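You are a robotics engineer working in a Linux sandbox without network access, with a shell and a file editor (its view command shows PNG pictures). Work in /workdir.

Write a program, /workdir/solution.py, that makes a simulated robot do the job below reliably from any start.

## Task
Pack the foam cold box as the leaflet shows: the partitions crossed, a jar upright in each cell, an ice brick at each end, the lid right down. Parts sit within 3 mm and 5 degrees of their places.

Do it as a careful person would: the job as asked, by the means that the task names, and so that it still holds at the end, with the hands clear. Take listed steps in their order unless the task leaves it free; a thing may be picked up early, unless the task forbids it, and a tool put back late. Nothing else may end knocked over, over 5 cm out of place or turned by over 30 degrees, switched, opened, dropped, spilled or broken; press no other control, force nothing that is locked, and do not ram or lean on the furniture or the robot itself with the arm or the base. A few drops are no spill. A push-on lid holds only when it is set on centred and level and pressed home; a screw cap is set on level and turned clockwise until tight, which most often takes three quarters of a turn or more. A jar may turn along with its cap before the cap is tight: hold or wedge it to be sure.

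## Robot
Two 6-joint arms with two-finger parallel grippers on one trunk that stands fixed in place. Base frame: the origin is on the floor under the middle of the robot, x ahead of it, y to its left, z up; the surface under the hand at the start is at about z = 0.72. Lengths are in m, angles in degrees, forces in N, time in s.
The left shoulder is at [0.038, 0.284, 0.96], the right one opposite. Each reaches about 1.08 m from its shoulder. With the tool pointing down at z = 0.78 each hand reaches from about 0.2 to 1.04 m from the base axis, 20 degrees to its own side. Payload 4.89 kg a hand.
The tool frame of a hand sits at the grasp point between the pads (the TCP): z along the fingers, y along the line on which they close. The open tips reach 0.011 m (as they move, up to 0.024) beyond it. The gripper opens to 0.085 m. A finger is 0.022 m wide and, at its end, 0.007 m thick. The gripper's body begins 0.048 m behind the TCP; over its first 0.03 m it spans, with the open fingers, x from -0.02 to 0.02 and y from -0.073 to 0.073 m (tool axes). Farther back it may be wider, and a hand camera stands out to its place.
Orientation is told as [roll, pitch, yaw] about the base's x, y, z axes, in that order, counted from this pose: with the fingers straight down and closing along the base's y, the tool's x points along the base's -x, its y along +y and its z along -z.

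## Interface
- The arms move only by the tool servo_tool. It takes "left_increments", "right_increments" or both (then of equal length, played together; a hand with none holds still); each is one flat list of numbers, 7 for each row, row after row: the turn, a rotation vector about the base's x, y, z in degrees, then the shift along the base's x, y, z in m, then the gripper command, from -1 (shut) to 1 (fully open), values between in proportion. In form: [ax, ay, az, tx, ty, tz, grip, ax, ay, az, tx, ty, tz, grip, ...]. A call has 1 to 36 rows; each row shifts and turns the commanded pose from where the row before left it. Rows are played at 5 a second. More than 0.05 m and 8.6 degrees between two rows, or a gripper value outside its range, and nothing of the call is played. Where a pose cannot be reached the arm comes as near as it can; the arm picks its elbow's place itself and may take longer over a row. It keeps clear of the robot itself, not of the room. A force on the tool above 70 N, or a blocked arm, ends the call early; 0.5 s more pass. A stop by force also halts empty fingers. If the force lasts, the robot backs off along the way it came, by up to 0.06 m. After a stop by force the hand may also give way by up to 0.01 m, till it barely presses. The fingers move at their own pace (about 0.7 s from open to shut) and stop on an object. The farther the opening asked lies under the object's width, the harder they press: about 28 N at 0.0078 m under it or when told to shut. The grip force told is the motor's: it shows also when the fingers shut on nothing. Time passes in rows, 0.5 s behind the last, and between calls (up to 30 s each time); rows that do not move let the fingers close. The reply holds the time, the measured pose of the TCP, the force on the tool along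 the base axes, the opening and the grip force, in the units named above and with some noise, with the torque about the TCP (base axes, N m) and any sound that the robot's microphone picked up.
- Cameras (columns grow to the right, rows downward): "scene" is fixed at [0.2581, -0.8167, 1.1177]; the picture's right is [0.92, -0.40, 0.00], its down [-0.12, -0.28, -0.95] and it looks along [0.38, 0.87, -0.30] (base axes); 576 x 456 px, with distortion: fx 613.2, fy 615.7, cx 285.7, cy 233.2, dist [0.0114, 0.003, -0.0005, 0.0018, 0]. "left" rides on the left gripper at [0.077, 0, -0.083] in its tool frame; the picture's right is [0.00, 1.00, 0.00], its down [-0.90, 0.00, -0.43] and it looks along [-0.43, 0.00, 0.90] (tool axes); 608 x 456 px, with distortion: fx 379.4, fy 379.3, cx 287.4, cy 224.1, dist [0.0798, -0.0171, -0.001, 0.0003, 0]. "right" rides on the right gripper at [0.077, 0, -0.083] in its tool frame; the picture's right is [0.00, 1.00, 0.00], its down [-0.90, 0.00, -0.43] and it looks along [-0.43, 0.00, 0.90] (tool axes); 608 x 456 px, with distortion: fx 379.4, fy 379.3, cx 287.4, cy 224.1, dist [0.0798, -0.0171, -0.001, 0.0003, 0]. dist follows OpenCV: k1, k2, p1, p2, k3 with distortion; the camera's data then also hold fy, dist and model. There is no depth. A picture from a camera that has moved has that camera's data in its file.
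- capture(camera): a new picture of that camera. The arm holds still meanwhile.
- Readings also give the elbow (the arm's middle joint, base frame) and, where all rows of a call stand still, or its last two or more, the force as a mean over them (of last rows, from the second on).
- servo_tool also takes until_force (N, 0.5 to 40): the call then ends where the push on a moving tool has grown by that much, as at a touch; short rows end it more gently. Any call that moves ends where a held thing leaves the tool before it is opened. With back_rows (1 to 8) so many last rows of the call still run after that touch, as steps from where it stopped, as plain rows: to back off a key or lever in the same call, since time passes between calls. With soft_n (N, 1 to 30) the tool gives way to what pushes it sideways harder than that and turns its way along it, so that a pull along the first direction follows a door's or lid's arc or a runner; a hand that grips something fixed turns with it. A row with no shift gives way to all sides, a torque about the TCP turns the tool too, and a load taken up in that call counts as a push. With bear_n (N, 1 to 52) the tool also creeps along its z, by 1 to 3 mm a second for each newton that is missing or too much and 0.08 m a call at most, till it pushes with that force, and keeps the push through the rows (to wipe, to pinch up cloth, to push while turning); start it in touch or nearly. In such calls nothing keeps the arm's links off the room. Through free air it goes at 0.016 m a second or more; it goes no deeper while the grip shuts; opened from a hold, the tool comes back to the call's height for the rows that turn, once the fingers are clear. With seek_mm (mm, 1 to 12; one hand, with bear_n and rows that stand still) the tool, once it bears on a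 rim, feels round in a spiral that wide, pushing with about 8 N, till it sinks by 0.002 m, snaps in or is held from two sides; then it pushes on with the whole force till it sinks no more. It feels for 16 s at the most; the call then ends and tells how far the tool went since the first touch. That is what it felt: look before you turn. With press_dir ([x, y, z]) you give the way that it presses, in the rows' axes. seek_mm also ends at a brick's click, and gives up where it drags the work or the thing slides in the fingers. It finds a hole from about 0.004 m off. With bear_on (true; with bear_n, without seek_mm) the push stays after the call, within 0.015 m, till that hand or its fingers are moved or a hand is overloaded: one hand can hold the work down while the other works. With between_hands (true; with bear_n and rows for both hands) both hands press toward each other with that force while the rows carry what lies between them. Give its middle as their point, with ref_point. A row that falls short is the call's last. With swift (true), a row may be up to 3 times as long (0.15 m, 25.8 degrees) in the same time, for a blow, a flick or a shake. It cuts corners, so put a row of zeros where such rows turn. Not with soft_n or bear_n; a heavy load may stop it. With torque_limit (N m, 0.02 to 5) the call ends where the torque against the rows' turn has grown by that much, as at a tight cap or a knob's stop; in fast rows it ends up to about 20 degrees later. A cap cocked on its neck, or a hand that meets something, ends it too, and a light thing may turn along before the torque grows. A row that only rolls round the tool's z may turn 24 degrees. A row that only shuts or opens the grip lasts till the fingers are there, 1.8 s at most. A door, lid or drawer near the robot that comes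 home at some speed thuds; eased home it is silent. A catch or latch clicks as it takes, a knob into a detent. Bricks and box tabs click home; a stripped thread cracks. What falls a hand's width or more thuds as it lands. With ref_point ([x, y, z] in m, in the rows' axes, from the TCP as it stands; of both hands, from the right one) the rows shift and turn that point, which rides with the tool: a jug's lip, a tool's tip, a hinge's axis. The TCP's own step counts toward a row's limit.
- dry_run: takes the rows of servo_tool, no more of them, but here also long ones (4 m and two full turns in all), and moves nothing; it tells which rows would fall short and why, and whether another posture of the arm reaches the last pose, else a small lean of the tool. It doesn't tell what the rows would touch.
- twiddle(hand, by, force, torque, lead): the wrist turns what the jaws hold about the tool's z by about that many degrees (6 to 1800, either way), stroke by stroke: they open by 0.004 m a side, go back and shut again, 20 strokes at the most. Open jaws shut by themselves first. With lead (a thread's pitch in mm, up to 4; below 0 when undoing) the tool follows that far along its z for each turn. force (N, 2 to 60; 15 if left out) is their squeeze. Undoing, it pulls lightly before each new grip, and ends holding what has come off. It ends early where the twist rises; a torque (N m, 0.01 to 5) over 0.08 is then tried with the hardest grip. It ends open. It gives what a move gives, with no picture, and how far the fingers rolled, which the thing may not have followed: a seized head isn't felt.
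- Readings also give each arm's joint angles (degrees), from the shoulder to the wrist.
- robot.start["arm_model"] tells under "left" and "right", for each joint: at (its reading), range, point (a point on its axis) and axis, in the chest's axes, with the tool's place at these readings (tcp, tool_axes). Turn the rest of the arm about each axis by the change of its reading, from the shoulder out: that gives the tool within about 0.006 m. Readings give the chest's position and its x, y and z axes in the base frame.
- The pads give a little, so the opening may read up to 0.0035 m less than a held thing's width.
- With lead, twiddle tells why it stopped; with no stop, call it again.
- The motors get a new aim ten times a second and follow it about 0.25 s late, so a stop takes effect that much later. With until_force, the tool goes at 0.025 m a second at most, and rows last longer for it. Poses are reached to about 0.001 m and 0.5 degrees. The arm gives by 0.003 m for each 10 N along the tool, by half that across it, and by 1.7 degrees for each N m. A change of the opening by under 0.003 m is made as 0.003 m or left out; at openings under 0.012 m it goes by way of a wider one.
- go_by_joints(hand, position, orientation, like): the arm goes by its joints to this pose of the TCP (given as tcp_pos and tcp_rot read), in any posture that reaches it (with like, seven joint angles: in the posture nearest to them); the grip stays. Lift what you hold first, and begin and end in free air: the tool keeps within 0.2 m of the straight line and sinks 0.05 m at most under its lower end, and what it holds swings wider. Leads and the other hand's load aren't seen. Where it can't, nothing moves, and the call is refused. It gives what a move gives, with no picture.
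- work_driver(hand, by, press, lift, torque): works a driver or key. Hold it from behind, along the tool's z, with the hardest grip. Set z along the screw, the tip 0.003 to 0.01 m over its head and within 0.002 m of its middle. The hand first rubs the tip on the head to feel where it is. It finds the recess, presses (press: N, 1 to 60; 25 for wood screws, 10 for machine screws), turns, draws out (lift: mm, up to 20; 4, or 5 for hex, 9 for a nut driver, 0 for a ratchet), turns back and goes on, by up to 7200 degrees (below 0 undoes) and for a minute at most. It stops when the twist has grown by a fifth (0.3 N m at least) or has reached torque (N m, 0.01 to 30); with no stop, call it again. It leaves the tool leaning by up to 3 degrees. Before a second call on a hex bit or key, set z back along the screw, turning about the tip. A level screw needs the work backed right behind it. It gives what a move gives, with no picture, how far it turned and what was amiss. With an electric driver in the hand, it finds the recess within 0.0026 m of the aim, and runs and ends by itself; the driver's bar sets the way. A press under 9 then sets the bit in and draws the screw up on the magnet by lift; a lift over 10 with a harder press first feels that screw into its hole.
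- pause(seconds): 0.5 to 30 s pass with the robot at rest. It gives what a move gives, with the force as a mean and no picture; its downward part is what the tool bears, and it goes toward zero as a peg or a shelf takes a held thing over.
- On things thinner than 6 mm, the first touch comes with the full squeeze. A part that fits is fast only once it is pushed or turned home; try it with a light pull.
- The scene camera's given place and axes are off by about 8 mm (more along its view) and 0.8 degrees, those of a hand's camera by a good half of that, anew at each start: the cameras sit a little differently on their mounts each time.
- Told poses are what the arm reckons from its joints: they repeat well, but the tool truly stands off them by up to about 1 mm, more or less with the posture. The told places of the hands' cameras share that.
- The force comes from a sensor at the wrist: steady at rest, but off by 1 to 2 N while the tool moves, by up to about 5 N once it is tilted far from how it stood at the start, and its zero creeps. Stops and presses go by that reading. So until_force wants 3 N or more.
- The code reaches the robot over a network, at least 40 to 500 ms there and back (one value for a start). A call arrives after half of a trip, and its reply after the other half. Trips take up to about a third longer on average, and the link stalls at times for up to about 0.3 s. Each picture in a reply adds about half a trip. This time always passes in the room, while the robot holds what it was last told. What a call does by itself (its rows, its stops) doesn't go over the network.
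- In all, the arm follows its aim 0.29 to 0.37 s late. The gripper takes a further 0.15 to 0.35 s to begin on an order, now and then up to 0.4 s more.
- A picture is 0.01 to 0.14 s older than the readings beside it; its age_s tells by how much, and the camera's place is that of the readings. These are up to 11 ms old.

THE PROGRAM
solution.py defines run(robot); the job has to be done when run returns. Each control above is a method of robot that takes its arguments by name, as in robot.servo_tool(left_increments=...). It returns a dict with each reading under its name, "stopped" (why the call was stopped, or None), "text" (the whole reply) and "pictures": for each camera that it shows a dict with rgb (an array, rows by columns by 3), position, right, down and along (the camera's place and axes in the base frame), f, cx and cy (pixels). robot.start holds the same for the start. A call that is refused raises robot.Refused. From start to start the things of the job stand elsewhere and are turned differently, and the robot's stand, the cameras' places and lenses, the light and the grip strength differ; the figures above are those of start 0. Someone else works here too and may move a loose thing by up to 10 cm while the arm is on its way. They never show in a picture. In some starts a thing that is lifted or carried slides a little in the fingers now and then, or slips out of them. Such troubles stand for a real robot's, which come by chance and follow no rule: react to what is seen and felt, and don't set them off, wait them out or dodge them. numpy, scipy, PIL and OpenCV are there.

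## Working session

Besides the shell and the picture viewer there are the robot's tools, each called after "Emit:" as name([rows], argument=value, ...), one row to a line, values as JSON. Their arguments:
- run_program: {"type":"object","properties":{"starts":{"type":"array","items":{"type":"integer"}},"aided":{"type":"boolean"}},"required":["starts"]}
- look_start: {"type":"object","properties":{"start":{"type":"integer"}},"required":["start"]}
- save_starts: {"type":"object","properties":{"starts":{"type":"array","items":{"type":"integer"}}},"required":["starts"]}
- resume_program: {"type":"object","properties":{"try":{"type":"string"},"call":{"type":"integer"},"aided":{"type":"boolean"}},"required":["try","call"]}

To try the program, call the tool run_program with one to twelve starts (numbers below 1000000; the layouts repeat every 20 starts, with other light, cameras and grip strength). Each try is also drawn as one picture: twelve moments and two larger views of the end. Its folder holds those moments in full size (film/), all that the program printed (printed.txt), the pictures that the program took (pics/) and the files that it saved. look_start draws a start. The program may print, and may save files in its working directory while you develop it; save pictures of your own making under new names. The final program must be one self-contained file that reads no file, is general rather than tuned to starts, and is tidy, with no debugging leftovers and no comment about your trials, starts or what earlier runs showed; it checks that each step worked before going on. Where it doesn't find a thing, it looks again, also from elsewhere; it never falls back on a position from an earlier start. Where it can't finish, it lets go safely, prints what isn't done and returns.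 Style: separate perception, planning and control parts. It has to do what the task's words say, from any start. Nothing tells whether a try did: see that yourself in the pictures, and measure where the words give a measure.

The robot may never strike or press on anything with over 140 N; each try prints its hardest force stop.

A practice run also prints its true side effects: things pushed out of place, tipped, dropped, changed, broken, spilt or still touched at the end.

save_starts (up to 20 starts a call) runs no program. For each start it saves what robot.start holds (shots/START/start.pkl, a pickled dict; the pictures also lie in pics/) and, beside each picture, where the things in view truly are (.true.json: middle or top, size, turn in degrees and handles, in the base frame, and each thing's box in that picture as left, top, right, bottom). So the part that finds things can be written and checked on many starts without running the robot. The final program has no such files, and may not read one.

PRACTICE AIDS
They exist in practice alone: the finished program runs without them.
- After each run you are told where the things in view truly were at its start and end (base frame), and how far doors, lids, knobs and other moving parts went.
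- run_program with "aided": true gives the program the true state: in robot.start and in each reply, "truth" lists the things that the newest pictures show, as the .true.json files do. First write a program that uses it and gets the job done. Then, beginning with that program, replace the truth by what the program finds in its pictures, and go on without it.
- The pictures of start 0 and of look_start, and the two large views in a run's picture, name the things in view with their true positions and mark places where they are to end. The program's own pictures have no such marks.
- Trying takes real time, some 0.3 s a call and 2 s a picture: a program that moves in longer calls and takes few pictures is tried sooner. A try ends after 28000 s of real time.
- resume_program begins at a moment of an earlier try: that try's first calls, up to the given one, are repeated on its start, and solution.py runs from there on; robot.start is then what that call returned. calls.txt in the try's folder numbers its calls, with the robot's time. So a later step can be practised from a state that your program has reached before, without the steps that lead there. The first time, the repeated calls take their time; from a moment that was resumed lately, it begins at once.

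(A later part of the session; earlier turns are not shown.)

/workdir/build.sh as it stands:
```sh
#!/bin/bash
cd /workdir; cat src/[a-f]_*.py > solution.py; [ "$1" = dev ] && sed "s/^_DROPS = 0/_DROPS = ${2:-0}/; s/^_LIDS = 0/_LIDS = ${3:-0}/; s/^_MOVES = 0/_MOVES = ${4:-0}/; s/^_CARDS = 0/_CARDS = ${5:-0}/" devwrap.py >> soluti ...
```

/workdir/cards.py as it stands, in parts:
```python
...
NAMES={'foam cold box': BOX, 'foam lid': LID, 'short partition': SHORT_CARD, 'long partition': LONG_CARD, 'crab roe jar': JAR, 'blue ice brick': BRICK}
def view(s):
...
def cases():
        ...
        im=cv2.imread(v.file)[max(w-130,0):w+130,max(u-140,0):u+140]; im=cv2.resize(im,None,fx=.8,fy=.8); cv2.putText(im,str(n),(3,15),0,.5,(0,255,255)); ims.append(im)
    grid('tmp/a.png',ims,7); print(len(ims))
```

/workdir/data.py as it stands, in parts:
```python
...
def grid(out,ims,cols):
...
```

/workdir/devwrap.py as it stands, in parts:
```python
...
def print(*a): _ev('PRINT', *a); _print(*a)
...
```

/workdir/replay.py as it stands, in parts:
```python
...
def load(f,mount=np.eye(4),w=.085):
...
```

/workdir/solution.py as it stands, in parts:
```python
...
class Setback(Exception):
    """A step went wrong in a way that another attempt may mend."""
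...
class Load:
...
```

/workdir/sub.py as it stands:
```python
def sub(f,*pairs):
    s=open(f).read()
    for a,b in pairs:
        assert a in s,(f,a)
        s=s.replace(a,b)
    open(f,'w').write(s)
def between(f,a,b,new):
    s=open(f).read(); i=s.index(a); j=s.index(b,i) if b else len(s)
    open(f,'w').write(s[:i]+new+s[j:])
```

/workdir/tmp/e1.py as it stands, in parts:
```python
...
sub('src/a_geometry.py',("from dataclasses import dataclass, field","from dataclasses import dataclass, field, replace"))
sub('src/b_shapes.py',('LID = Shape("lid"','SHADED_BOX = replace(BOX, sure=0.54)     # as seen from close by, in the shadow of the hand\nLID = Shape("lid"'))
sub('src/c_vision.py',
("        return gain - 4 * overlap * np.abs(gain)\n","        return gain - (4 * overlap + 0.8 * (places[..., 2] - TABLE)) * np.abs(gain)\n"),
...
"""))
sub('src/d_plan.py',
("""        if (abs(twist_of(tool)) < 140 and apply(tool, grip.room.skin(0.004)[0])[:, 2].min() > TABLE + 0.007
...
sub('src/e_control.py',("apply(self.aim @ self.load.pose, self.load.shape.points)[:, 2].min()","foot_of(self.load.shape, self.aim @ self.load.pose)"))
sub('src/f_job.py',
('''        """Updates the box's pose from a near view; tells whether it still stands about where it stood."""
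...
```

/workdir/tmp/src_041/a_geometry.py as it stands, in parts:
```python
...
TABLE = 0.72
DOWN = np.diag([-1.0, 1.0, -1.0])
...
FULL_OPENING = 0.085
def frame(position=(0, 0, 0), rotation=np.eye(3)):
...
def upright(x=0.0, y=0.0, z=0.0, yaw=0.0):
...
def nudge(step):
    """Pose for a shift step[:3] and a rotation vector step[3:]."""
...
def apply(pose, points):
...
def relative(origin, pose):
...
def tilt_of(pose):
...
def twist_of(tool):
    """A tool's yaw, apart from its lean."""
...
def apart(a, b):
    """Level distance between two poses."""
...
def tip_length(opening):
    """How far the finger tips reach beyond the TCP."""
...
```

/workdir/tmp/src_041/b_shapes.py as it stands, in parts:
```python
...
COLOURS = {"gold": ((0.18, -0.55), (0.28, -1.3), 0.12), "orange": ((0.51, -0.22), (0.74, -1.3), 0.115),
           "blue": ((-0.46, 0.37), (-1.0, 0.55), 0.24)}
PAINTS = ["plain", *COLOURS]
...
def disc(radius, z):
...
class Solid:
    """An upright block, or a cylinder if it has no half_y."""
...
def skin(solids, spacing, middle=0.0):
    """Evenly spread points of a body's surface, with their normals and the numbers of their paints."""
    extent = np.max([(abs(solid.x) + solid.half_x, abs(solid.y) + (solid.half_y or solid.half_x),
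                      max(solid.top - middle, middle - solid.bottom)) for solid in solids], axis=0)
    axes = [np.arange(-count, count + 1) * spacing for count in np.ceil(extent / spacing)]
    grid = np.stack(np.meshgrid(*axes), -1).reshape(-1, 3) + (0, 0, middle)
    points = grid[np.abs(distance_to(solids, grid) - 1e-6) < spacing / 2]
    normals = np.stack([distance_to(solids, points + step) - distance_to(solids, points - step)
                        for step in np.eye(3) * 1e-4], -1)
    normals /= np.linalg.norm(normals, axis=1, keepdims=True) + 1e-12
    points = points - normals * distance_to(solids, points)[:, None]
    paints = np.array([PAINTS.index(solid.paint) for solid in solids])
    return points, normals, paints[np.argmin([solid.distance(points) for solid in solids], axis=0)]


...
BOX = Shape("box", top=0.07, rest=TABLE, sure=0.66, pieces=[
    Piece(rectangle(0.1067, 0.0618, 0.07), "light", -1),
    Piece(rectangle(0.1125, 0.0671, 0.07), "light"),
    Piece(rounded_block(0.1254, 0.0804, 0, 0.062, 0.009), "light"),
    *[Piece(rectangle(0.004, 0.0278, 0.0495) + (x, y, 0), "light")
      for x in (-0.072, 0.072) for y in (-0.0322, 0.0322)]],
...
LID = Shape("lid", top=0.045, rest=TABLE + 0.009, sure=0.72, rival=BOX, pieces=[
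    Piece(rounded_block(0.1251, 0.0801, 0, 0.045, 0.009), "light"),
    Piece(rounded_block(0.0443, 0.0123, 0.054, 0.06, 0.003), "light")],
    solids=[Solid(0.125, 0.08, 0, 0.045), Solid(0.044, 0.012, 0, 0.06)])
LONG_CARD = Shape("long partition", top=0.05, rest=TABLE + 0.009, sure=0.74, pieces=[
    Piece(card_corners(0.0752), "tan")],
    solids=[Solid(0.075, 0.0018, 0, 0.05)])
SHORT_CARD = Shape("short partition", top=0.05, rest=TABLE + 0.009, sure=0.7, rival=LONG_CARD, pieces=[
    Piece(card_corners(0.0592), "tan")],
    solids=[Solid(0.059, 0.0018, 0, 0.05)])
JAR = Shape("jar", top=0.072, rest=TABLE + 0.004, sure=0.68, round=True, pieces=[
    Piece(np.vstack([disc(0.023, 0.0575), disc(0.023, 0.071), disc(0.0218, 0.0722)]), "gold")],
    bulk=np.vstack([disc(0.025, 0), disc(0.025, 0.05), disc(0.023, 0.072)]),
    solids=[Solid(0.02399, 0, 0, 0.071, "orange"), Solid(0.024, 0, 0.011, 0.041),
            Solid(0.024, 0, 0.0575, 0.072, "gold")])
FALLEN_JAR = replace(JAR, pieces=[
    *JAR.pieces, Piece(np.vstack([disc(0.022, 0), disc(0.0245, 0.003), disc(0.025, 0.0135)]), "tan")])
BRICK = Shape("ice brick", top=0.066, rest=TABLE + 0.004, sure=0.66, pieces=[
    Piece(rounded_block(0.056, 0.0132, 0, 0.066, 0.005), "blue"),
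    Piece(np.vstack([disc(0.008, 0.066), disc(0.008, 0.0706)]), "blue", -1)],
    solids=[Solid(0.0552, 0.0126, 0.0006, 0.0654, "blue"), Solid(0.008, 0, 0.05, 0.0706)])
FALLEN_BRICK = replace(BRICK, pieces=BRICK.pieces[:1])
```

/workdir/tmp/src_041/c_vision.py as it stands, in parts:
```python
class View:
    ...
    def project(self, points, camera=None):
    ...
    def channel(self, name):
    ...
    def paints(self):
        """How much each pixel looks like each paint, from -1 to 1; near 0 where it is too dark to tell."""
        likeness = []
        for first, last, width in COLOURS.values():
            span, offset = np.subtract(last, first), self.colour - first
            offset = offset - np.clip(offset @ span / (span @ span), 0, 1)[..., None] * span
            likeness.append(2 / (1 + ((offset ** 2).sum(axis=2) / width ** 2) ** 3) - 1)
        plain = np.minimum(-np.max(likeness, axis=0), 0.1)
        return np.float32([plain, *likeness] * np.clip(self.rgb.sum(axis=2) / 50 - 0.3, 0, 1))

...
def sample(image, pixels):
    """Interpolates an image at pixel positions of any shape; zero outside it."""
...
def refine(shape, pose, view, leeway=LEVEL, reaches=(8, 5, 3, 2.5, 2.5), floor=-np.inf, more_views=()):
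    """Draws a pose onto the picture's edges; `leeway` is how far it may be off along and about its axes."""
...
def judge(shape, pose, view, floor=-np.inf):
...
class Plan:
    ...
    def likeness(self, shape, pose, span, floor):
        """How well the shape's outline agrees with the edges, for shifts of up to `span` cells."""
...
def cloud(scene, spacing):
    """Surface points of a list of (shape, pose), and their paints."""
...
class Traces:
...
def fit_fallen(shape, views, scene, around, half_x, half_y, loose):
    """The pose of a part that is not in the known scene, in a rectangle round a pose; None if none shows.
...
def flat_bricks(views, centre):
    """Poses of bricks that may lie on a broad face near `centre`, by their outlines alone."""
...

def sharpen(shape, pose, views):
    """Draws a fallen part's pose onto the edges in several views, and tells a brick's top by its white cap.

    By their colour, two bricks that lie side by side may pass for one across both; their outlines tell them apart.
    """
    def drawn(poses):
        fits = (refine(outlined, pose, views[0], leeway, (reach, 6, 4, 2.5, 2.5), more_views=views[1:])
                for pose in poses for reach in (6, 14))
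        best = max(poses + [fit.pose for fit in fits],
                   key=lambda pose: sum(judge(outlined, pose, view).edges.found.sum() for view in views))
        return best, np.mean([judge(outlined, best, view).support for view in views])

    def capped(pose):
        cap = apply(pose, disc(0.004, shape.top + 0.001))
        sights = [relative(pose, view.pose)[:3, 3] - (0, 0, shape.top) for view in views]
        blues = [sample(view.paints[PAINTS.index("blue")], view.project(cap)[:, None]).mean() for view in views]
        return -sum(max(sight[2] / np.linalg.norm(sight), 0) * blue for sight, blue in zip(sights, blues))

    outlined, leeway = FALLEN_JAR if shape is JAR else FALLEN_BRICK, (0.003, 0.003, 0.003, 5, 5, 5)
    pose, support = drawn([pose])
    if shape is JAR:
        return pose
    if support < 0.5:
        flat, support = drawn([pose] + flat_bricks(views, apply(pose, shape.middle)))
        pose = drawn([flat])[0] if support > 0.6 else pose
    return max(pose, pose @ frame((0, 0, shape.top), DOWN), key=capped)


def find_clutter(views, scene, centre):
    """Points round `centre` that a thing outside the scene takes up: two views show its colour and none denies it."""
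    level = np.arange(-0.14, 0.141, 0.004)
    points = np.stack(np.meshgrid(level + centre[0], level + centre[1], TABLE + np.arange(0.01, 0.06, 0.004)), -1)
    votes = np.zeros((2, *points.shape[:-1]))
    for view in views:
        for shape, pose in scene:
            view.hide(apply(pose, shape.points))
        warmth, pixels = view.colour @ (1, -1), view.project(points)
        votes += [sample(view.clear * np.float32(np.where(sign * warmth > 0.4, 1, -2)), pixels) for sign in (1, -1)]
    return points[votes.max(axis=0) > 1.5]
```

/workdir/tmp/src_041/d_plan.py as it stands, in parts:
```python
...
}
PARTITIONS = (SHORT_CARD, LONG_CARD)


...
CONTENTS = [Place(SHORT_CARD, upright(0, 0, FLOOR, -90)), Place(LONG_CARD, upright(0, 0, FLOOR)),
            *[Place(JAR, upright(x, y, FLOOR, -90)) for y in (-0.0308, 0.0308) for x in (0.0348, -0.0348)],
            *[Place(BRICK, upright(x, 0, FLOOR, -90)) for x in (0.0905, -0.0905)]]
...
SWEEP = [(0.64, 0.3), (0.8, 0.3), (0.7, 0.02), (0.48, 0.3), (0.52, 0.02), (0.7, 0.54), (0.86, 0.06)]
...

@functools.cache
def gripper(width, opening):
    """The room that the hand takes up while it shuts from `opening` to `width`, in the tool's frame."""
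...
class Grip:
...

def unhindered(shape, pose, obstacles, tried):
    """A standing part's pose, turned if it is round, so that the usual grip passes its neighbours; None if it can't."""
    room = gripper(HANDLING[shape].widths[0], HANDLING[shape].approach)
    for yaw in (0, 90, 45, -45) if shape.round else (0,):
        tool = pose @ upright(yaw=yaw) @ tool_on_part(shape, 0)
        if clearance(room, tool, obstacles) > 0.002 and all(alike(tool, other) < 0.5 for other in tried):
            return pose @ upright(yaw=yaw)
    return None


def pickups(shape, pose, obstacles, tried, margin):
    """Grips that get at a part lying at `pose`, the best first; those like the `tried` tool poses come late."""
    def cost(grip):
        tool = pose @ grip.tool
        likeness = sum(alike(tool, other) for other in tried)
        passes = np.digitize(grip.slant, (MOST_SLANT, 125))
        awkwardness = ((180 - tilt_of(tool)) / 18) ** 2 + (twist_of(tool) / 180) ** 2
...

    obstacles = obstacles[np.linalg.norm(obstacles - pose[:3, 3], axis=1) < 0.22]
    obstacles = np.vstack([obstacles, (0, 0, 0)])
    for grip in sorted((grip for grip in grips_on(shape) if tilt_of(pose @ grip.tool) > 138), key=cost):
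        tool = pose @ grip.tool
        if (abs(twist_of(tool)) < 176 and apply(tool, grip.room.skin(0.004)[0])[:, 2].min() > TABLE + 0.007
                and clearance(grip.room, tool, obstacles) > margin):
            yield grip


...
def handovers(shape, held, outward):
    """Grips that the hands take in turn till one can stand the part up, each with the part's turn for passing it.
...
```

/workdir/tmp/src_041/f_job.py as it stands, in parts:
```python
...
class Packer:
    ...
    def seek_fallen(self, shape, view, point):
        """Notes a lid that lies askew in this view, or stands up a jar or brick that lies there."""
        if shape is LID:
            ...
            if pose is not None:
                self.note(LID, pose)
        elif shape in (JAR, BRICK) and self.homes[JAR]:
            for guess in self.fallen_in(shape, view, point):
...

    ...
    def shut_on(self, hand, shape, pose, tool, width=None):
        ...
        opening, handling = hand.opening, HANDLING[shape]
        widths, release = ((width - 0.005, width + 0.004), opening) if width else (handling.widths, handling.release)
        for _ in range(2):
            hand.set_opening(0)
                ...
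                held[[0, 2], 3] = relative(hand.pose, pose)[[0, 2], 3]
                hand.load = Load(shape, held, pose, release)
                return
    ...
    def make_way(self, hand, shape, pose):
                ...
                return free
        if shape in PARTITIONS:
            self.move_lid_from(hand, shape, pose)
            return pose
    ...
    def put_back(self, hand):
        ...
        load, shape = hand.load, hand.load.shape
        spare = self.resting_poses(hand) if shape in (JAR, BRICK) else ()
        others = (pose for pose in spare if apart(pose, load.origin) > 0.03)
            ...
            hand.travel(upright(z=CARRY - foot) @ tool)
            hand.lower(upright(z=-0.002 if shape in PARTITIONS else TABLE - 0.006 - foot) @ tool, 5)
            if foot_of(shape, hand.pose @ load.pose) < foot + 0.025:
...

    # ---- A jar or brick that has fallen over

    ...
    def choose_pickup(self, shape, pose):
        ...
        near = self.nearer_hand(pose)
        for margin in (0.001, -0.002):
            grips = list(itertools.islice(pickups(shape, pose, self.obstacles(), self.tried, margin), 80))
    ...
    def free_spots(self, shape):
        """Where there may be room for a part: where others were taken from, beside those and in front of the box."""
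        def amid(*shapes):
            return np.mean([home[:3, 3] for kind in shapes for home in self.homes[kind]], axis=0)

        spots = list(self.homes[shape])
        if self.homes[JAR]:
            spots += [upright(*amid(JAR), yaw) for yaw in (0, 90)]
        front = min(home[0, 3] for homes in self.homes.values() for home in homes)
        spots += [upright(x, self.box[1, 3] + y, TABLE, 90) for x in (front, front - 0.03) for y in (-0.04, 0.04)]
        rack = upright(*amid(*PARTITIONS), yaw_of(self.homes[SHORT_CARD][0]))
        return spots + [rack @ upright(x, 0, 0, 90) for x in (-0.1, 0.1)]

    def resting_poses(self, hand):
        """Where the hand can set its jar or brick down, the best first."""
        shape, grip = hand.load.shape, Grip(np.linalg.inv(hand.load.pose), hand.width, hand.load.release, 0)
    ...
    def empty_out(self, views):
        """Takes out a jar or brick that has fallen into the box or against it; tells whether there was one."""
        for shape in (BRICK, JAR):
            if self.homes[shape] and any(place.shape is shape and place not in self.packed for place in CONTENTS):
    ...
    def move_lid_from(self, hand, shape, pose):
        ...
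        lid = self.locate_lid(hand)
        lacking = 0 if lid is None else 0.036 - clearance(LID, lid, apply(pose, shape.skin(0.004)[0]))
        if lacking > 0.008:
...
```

```bash
cd /workdir && PYTHONPATH=. python3 - <<'E'
from sub import *
sub('src/b_shapes.py',
('''           "blue": ((-0.46, 0.37), (-1.0, 0.55), 0.24)}''','''           "blue": ((-0.46, 0.37), (-1.0, 0.55), 0.24), "tan": ((0.17, -0.27), (0.27, -0.43), 0.13)}'''),
('''    axes = [np.arange(-count, count + 1) * spacing for count in np.ceil(extent / spacing)]
''','''    axes = [np.arange(-count, count + 1) * spacing if count > 1 else np.array([-half, half])
            for half, count in zip(extent, np.ceil(extent / spacing))]
'''),
('Solid(0.075, 0.0018, 0, 0.05)','Solid(0.075, 0.0018, 0, 0.05, "tan")'),
('''Solid(0.059, 0.0018, 0, 0.05)])
''','''Solid(0.059, 0.0018, 0, 0.05, "tan")])
PARTITIONS = (SHORT_CARD, LONG_CARD)
SLOTS = {SHORT_CARD: (0.028, 0.046), LONG_CARD: (0.004, 0.022)}     # heights between which each one's slot runs
'''))
sub('src/d_plan.py',('PARTITIONS = (SHORT_CARD, LONG_CARD)\n',''))
sub('src/c_vision.py',("plain = np.minimum(-np.max(likeness, axis=0), 0.1)","plain = np.minimum(-np.max(likeness[:-1], axis=0), 0.1)"))
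between('src/c_vision.py','def sharpen(','def find_clutter','''def capped(pose, view):
    """How plainly the white cap shows on a brick at this pose."""
    cap = apply(pose, disc(0.004, BRICK.top + 0.001))
    sight = relative(pose, view.pose)[:3, 3] - (0, 0, BRICK.top)
    blue = sample(view.paints[PAINTS.index("blue")], view.project(cap)[:, None]).mean()
    return -max(sight[2] / np.linalg.norm(sight), 0) * blue


def slotted(shape, pose, view):
    """How plainly the slot shows in a partition at this pose."""
    points = np.stack(np.broadcast_arrays(np.linspace(-0.007, 0.007, 15)[:, None], 0, np.linspace(*SLOTS[shape])), -1)
    sight = relative(pose, view.pose)[:3, 3] - shape.middle
    light = sample(view.channel("light"), view.project(apply(pose, points)))
    line = np.median(2 * light[4:-4] - light[:-8] - light[8:], axis=1)
    return (sight[1] / np.linalg.norm(sight)) ** 2 * np.abs(line).max()


def sharpen(shape, pose, views):
    """Draws a fallen part's pose onto the edges in several views, and tells its top by a brick's cap or by a slot.

    By their colour, two bricks that lie side by side may pass for one across both; their outlines tell them apart.
    """
    def drawn(poses):
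        fits = (refine(outlined, pose, views[0], leeway, (reach, 6, 4, 2.5, 2.5), more_views=views[1:])
                for pose in poses for reach in (6, 14))
        best = max(poses + [fit.pose for fit in fits],
                   key=lambda pose: sum(judge(outlined, pose, view).edges.found.sum() for view in views))
        return best, np.mean([judge(outlined, best, view).support for view in views])

    def marked(pose):
        return sum(capped(pose, view) if shape is BRICK else slotted(shape, pose, view) for view in views)

    outlined, leeway = {JAR: FALLEN_JAR, BRICK: FALLEN_BRICK}.get(shape, shape), (0.003, 0.003, 0.003, 5, 5, 5)
    pose, support = drawn([pose])
    if shape is JAR:
        return pose
    if shape is BRICK and support < 0.5:
        flat, support = drawn([pose] + flat_bricks(views, apply(pose, shape.middle)))
        pose = drawn([flat])[0] if support > 0.6 else pose
    return max(pose, pose @ frame((0, 0, shape.top), DOWN), key=marked)


''')
E
cat > t52.py <<'E'
from cards import *
from multiprocessing import Pool
import time
C=cases()
def scene(c,extra):
    out=[(BOX,c['box'])]+extra
    for t in c['truth'].values():
        sh=NAMES.get(t['name']); x=t['centre']
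        if sh in (LID,*PARTITIONS) and sh is not c['shape'] and t['tilt']<3: out.append((sh,upright(x[0],x[1],x[2]-t['size'][2]/2,t['yaw'])))
    return out
def job(run):
    out=[]; extra=[]
    for n,c in enumerate(C):
        if c['run']!=run: continue
        sh=c['shape']; t=c['truth'][sh.name]; x=np.array(t['centre']); sc=scene(c,extra if sh is LONG_CARD else []); t0=time.time()
        e=lambda p:None if p is None else ((apply(p,sh.middle)-x)*1000).round().tolist()
        g=[fit_fallen(sh,[view(s) for s in c['inbox']],sc,c['box'],.13,.085,False)]+[fit_fallen(sh,[view(s)],sc,upright(*p),.22,.28,True) for s,p in zip(c['survey'],SWEEP[:3:2])]
        vs=[view(s) for s in c['near']]; p0=fit_fallen(sh,vs,sc,upright(*x+(.015,-.01,0)),.05,.05,False)
        p=None if p0 is None else sharpen(sh,p0,vs)
        txt=[n,sh.name[0],[None if a is None else round(np.linalg.norm(e(a))) for a in g],e(p0),e(p)]
        v=vs[0]; u,w=v.project(x).astype(int); im=cv2.imread(v.file)
        if p is not None:
            if sh is SHORT_CARD: extra=[(sh,p)]
            txt+=['tilt',round(tilt_of(p)),t['tilt'],'sup',[round(float(judge(sh,p,v).support),2) for v in vs],'slot',[round(float(sum(slotted(sh,q,v) for v in vs)),2) for q in (p,p@frame((0,0,.05),DOWN))]]
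            for q in v.project(apply(p,np.vstack([judge(sh,p,v).edges.points,[(0,0,z) for z in SLOTS[sh]]]))): cv2.circle(im,tuple(q.round().astype(int)),1,(0,255,0),-1)
        im=cv2.resize(im[max(w-130,0):w+130,max(u-140,0):u+140],None,fx=.8,fy=.8); cv2.putText(im,str(n),(3,15),0,.5,(0,255,255))
        out.append((txt+[round(time.time()-t0)],im,p,[(a.name,b) for a,b in sc]))
    return out
R=sum(Pool(2).map(job,sorted({c['run'] for c in C}),1),[])
for r in R: print(*r[0])
grid('tmp/a.png',[r[1] for r in R],7); pickle.dump([(c['shape'].name,r[2],r[3]) for c,r in zip(C,R)],open('tmp/cardposes.pkl','wb'))
E
OMP_NUM_THREADS=1 python3 t52.py
```

```text
0 l [None, 5, 60] [1.0, -0.0, 11.0] [1.0, -1.0, 2.0] tilt 1 0 sup [0.9, 0.65, 0.87] slot [0.57, 0.01] 11
1 l [None, 21, 3] [-1.0, -1.0, 13.0] [0.0, 1.0, -0.0] tilt 4 3 sup [0.77, 0.5, 0.73] slot [0.06, 0.0] 11
2 l [None, 5, 24] [0.0, -1.0, 8.0] [-0.0, -0.0, 1.0] tilt 0 0 sup [0.91, 0.85, 0.88] slot [0.21, 0.01] 11
3 s [None, 9, None] [1.0, 1.0, 7.0] [1.0, 0.0, 3.0] tilt 1 0 sup [0.94, 0.78, 0.65] slot [0.44, 0.02] 9
4 l [14, 8, 10] [-0.0, 0.0, 4.0] [0.0, -0.0, -0.0] tilt 95 95 sup [0.96, 0.92, 0.98] slot [3.32, 0.02] 15
5 s [5, 2, None] [2.0, 1.0, 2.0] [-1.0, 0.0, -1.0] tilt 32 32 sup [0.94, 0.95, 0.51] slot [0.54, 0.01] 12
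6 l [None, 1, 96] [-0.0, -1.0, 7.0] [-1.0, -1.0, 1.0] tilt 0 0 sup [1.0, 0.99, 0.98] slot [0.21, 0.01] 10
7 l [14, 11, 14] [-1.0, -1.0, 4.0] [-1.0, -1.0, -1.0] tilt 92 92 sup [0.99, 0.94, 0.92] slot [3.18, 0.02] 16
8 s [4, 22, 7] [1.0, -1.0, 3.0] [0.0, -1.0, 0.0] tilt 101 100 sup [0.96, 0.98, 0.96] slot [1.78, 0.01] 12
9 l [10, 15, 17] [3.0, 2.0, 2.0] [1.0, -1.0, 1.0] tilt 19 19 sup [0.94, 0.95, 0.97] slot [1.02, 0.01] 16
10 s [6, 12, 103] [-0.0, -0.0, 1.0] [0.0, 1.0, -1.0] tilt 49 49 sup [0.94, 0.98, 0.7] slot [1.29, 0.02] 12
11 l [4, 13, 63] [-0.0, -1.0, 3.0] [0.0, -0.0, -2.0] tilt 91 90 sup [0.85, 0.6, 0.6] slot [3.0, 0.05] 16
12 s [3, 84, 11] [-2.0, 2.0, -1.0] [-0.0, 2.0, -1.0] tilt 151 149 sup [0.95, 0.95, 0.95] slot [1.26, 0.03] 13
13 l [17, 41, 19] [-3.0, 0.0, 17.0] [0.0, 0.0, 1.0] tilt 101 99 sup [0.84, 0.82, 0.87] slot [6.96, 0.04] 16
14 s [2, 32, 10] [1.0, -0.0, 2.0] [1.0, 0.0, 0.0] tilt 96 94 sup [0.94, 0.94, 0.96] slot [1.83, 0.06] 13
15 l [None, 7, 82] [1.0, -0.0, 7.0] [1.0, -0.0, 1.0] tilt 1 0 sup [0.87, 0.65, 0.84] slot [0.28, 0.01] 11
16 l [9, None, 13] [-1.0, -3.0, 6.0] [0.0, 1.0, -1.0] tilt 106 106 sup [0.81, 0.8, 0.78] slot [2.39, 0.05] 17
17 s [None, 6, None] [1.0, 2.0, 7.0] [0.0, 1.0, 2.0] tilt 1 0 sup [0.99, 0.94, 0.8] slot [0.3, 0.05] 9
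18 s [10, 15, 5] [0.0, 2.0, 2.0] [-0.0, 2.0, -0.0] tilt 69 69 sup [0.89, 0.95, 0.8] slot [0.95, 0.05] 13
19 l [49, 5, 9] [-1.0, 5.0, 5.0] [1.0, 1.0, -1.0] tilt 22 24 sup [0.72, 0.62, 0.55] slot [0.04, 0.01] 17
20 s [6, 23, 13] [0.0, 0.0, 1.0] [-0.0, -0.0, 0.0] tilt 91 90 sup [0.81, 0.98, 0.96] slot [1.34, 0.13] 13
21 l [82, 24, 2] [1.0, 1.0, -0.0] [0.0, 0.0, 1.0] tilt 90 88 sup [0.86, 0.67, 0.86] slot [6.59, 0.05] 17
22 s [None, 10, 6] [7.0, -2.0, 11.0] [10.0, -1.0, 8.0] tilt 68 54 sup [0.45, 0.71, 0.38] slot [1.41, 1.2] 9
23 s [None, 8, 11] [3.0, -0.0, -1.0] [2.0, -1.0, -1.0] tilt 109 111 sup [0.83, 0.89, 0.62] slot [7.69, 0.06] 9
24 l [34, 22, 44] [-0.0, 0.0, 1.0] [1.0, -1.0, -0.0] tilt 86 90 sup [0.88, 0.73, 0.83] slot [6.83, 0.05] 17
```

```bash
cd /workdir && PYTHONPATH=. python3 - <<'E'
from sub import *
between('src/d_plan.py','@functools.cache\ndef grips_on','def unhindered','''def pinches_of(shape):
    """Where the fingers can shut on a part: a point, axes with y along the pinch, and the width there."""
    faces, edges = [upright(yaw=yaw) for yaw in (0, 180)], [nudge((0, 0, 0, roll, 0, 0)) for roll in (-90, 90)]
    if shape.round:
        return [((0, 0, z), upright(yaw=yaw), 0.047 if z > 0.055 else 0.05)
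                for z in (0.007, 0.016, 0.028, 0.045, 0.063) for yaw in range(0, 360, 15)
                ] + [(shape.middle, axes, shape.top) for axes in edges]
    half_x, half_y, _ = shape.points.max(axis=0)
    stations = np.linspace(0.007 - half_x, half_x - 0.007, 9)
    return [((x, 0, z), axes, 2 * half_y)
            for x in stations for z in np.linspace(0.007, shape.top - 0.007, 5) for axes in faces
            ] + [(shape.middle + (x, 0, 0), axes, shape.top) for x in stations for axes in edges
                 if shape is not BRICK or abs(x) > 0.02]


@functools.cache
def grips_on(shape):
    """The ways to hold a part, from all sides."""
    grips = []
    for (point, axes, width), angle, depth in itertools.product(pinches_of(shape), range(0, 360, 15), (0.012, 0.005)):
        tool = frame(point) @ axes @ nudge((0, 0, 0, 0, angle, 0)) @ upright(z=depth - tip_length(width))
        if apply(np.linalg.inv(tool), shape.points)[:, 2].min() > -0.04:
            flaw = np.linalg.norm(np.subtract(point, shape.middle)) / 0.05 + (depth < 0.01) + 3 * (width > 0.07)
            grips += [Grip(tool, width, min(width + gap, FULL_OPENING), flaw + tightness)
                      for gap, tightness in ((0.018, 0), (0.009, 0.8))]
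    return grips


''')
sub('src/d_plan.py',
('''    obstacles = np.vstack([obstacles, (0, 0, 0)])
''','''    obstacles = np.vstack([obstacles, (0, 0, 0)])
    lowest = min(TABLE + 0.007, apply(pose, shape.middle)[2] - 0.007)
'''),
('[:, 2].min() > TABLE + 0.007\n','[:, 2].min() > lowest\n'))
E
cat > t53.py <<'E'
from cards import *
import time
N={s.name:s for s in (BOX,LID,*PARTITIONS)}
for sh in (*PARTITIONS,BRICK,JAR):
    t0=time.time(); print(sh.name,len(grips_on(sh)),round(time.time()-t0,1))
d=lambda g:'w%.0f/%.0f s%.0f %s'%(g.width*1000,g.opening*1000,g.slant,(apply(g.tool,(0,0,tip_length(g.width)))*1000).round().astype(int).tolist())
for n,(name,p,sc) in enumerate(pickle.load(open('tmp/cardposes.pkl','rb'))):
    sh=N[name]; ob=cloud([(N[a],b) for a,b in sc],.004)[0]; t0=time.time()
    for m in (.001,-.002,-.004):
        gs=list(itertools.islice(pickups(sh,p,ob,[],m),80))
        k,g=next(((k,g) for k,g in enumerate(gs) if handovers(sh,g,1) is not None),(0,None))
        if g: break
    if g: t=p@g.tool; print(n,name[0],m,len(gs),k,'lean %.0f tw %.0f'%(180-tilt_of(t),twist_of(t)),d(g),'->',[d(a) for a,_ in handovers(sh,g,1)],round(time.time()-t0))
    else: print(n,name[0],'none',len(gs),round(time.time()-t0))
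E
OMP_NUM_THREADS=1 python3 t53.py
```

```text
short partition 6208 0.2
long partition 5296 0.2
ice brick 5112 0.2
jar 9360 0.2
0 l 0.001 80 0 lean 1 tw 88 w4/22 s0 [51, 0, 13] -> [] 1
1 l 0.001 80 0 lean 4 tw -89 w4/22 s0 [0, 0, 13] -> [] 0
2 l 0.001 80 0 lean 0 tw 89 w4/22 s0 [0, 0, 13] -> [] 0
3 s 0.001 80 0 lean 1 tw 72 w4/22 s0 [-13, 0, 13] -> [] 0
4 l 0.001 80 1 lean 5 tw 98 w50/68 s90 [6, -10, 25] -> ['w4/22 s0 [51, 0, 22]'] 1
5 s 0.001 80 0 lean 3 tw 8 w4/22 s30 [-6, 0, 15] -> [] 0
6 l 0.001 80 0 lean 0 tw -90 w4/22 s0 [0, 0, 13] -> [] 0
7 l 0.001 80 1 lean 2 tw 100 w50/68 s90 [6, -10, 25] -> ['w4/22 s0 [51, 0, 22]'] 0
8 s 0.001 54 0 lean 12 tw -5 w50/68 s90 [29, -12, 25] -> ['w4/22 s0 [-52, 0, 31]'] 1
9 l 0.001 80 0 lean 19 tw 83 w4/22 s0 [0, 0, 13] -> [] 0
10 s 0.001 80 0 lean 32 tw -6 w4/22 s30 [-7, 0, 24] -> [] 0
11 l 0.001 80 1 lean 6 tw 93 w50/68 s90 [3, -12, 25] -> ['w4/22 s0 [51, 0, 22]'] 1
12 s 0.001 80 0 lean 29 tw 36 w4/22 s180 [0, 0, 19] -> ['w4/22 s75 [-28, 0, 22]', 'w4/22 s0 [0, 0, 13]'] 2
13 l none 0 2
14 s 0.001 80 0 lean 7 tw 20 w50/68 s90 [3, -12, 25] -> ['w4/22 s0 [52, 0, 22]'] 1
15 l 0.001 80 0 lean 1 tw 90 w4/22 s0 [0, 0, 13] -> [] 0
16 l none 0 2
17 s 0.001 80 0 lean 1 tw 78 w4/22 s0 [0, 0, 13] -> [] 0
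18 s 0.001 56 0 lean 22 tw 68 w50/68 s90 [-6, 10, 25] -> ['w4/22 s0 [-52, 0, 22]'] 1
19 l 0.001 80 0 lean 7 tw -85 w4/22 s15 [-3, 0, 13] -> [] 0
20 s none 0 0
21 l -0.002 14 1 lean 6 tw -101 w50/68 s90 [-16, -5, 25] -> ['w4/22 s0 [34, 0, 22]'] 1
22 s 0.001 80 0 lean 22 tw 85 w50/68 s90 [0, 12, 25] -> ['w4/22 s0 [52, 0, 13]'] 0
23 s 0.001 52 3 lean 19 tw -120 w50/68 s90 [25, 5, 25] -> ['w4/22 s0 [-26, 0, 22]'] 1
24 l none 0 1
```

```bash
cd /workdir && PYTHONPATH=. python3 - <<'E'
from sub import *
between('src/d_plan.py','def pinches_of','@functools.cache\ndef grips_on','''def pinches_of(shape):
    """Where the fingers can shut on a part: a point, axes with y along the pinch, and the width there."""
    if shape.round:
        across = [((0, 0, z), upright(yaw=yaw), 0.047 if z > 0.055 else 0.05)
                  for z in (0.007, 0.016, 0.028, 0.045, 0.063) for yaw in range(0, 360, 15)]
        stations = [0]
    else:
        end, half_y, _ = shape.points.max(axis=0) - (0.007, 0, 0)
        across = [((x, 0, z), upright(yaw=yaw), 2 * half_y) for x in np.linspace(-end, end, 7)
                  for z in np.linspace(0.007, shape.top - 0.007, 5) for yaw in (0, 180)]
        stations = [x for x in np.linspace(-end, end, 9) if shape in PARTITIONS or abs(x) > 0.02]
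    return across + [(shape.middle + (x, 0, 0), nudge((0, 0, 0, roll, 0, 0)), shape.top)
                     for x in stations for roll in (-90, 90)]


''')
sub('src/d_plan.py',
("            flaw = np.linalg.norm(np.subtract(point, shape.middle)) / 0.05 + (depth < 0.01) + 3 * (width > 0.07)\n",
 "            last_resort = width == shape.top and shape is not BRICK\n            flaw = np.linalg.norm(np.subtract(point, shape.middle)) / 0.05 + (depth < 0.01) + 3 * last_resort\n"))
sub('src/f_job.py',
('or stands up a jar or brick that lies there','or stands up another part that lies there'),
("        elif shape in (JAR, BRICK) and self.homes[JAR]:","        elif self.homes[JAR if shape is BRICK else shape]:"),
('''        widths, release = ((width - 0.005, width + 0.004), opening) if width else (handling.widths, handling.release)
''','''        widths = (max(width - 0.005, 0.001), width + 0.004) if width else handling.widths
'''),
("Load(shape, held, pose, release)","Load(shape, held, pose, opening if width else handling.release)"),
('''        if shape in PARTITIONS:
            self.move_lid_from''','''        if shape in PARTITIONS and not self.homes[shape]:
            self.move_lid_from'''),
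("spare = self.resting_poses(hand) if shape in (JAR, BRICK) else ()","spare = () if shape is LID else self.resting_poses(hand)"),
("upright(z=-0.002 if shape in PARTITIONS","upright(z=-0.005 if shape in PARTITIONS"),
("# ---- A jar or brick that has fallen over","# ---- A part that has fallen over"),
("can set its jar or brick down","can set its load down"),
("Takes out a jar or brick that has fallen","Takes out a part that has fallen"),
("for shape in (BRICK, JAR):","for shape in (BRICK, JAR, LONG_CARD, SHORT_CARD):"),
("0.036 - clearance","0.034 - clearance"),
("for margin in (0.001, -0.002):","for margin in (0.001, -0.004 if shape in PARTITIONS else -0.002):"))
between('src/f_job.py','        def amid(*shapes):','    def resting_poses','''        spots = list(self.homes[shape])
        if self.homes[JAR]:
            spots += [upright(*np.mean(self.homes[JAR], axis=0)[:3, 3], yaw) for yaw in (0, 90)]
        box_y = self.box[1, 3]
        front = min(home[0, 3] for homes in self.homes.values() for home in homes if abs(home[1, 3] - box_y) > 0.06)
        spots += [upright(x, box_y + y, TABLE, 90) for x in (front, front - 0.03) for y in (-0.04, 0.04)]
        rack = upright(0.026) @ self.homes[SHORT_CARD][0]
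        return spots + [rack @ upright(x, 0, 0, 90) for x in (-0.1, 0.1)]

''')
E
cat > exp/e18.py <<'E'
_step=Packer.step
def _w(s):
    if all(p in s.packed for p in CONTENTS[:2]): return True
    return _step(s)
Packer.step=_w
_take=Packer.take
def _w(s,place):
    if place.shape is JAR: raise Setback('end')
    return _take(s,place)
Packer.take=_w
E
./build.sh dev 0 0 0 3 && cat exp/e18.py >> solution.py && python3 -c "import solution"; awk 'length>120' src/*.py
```

```text
2086 solution.py
```

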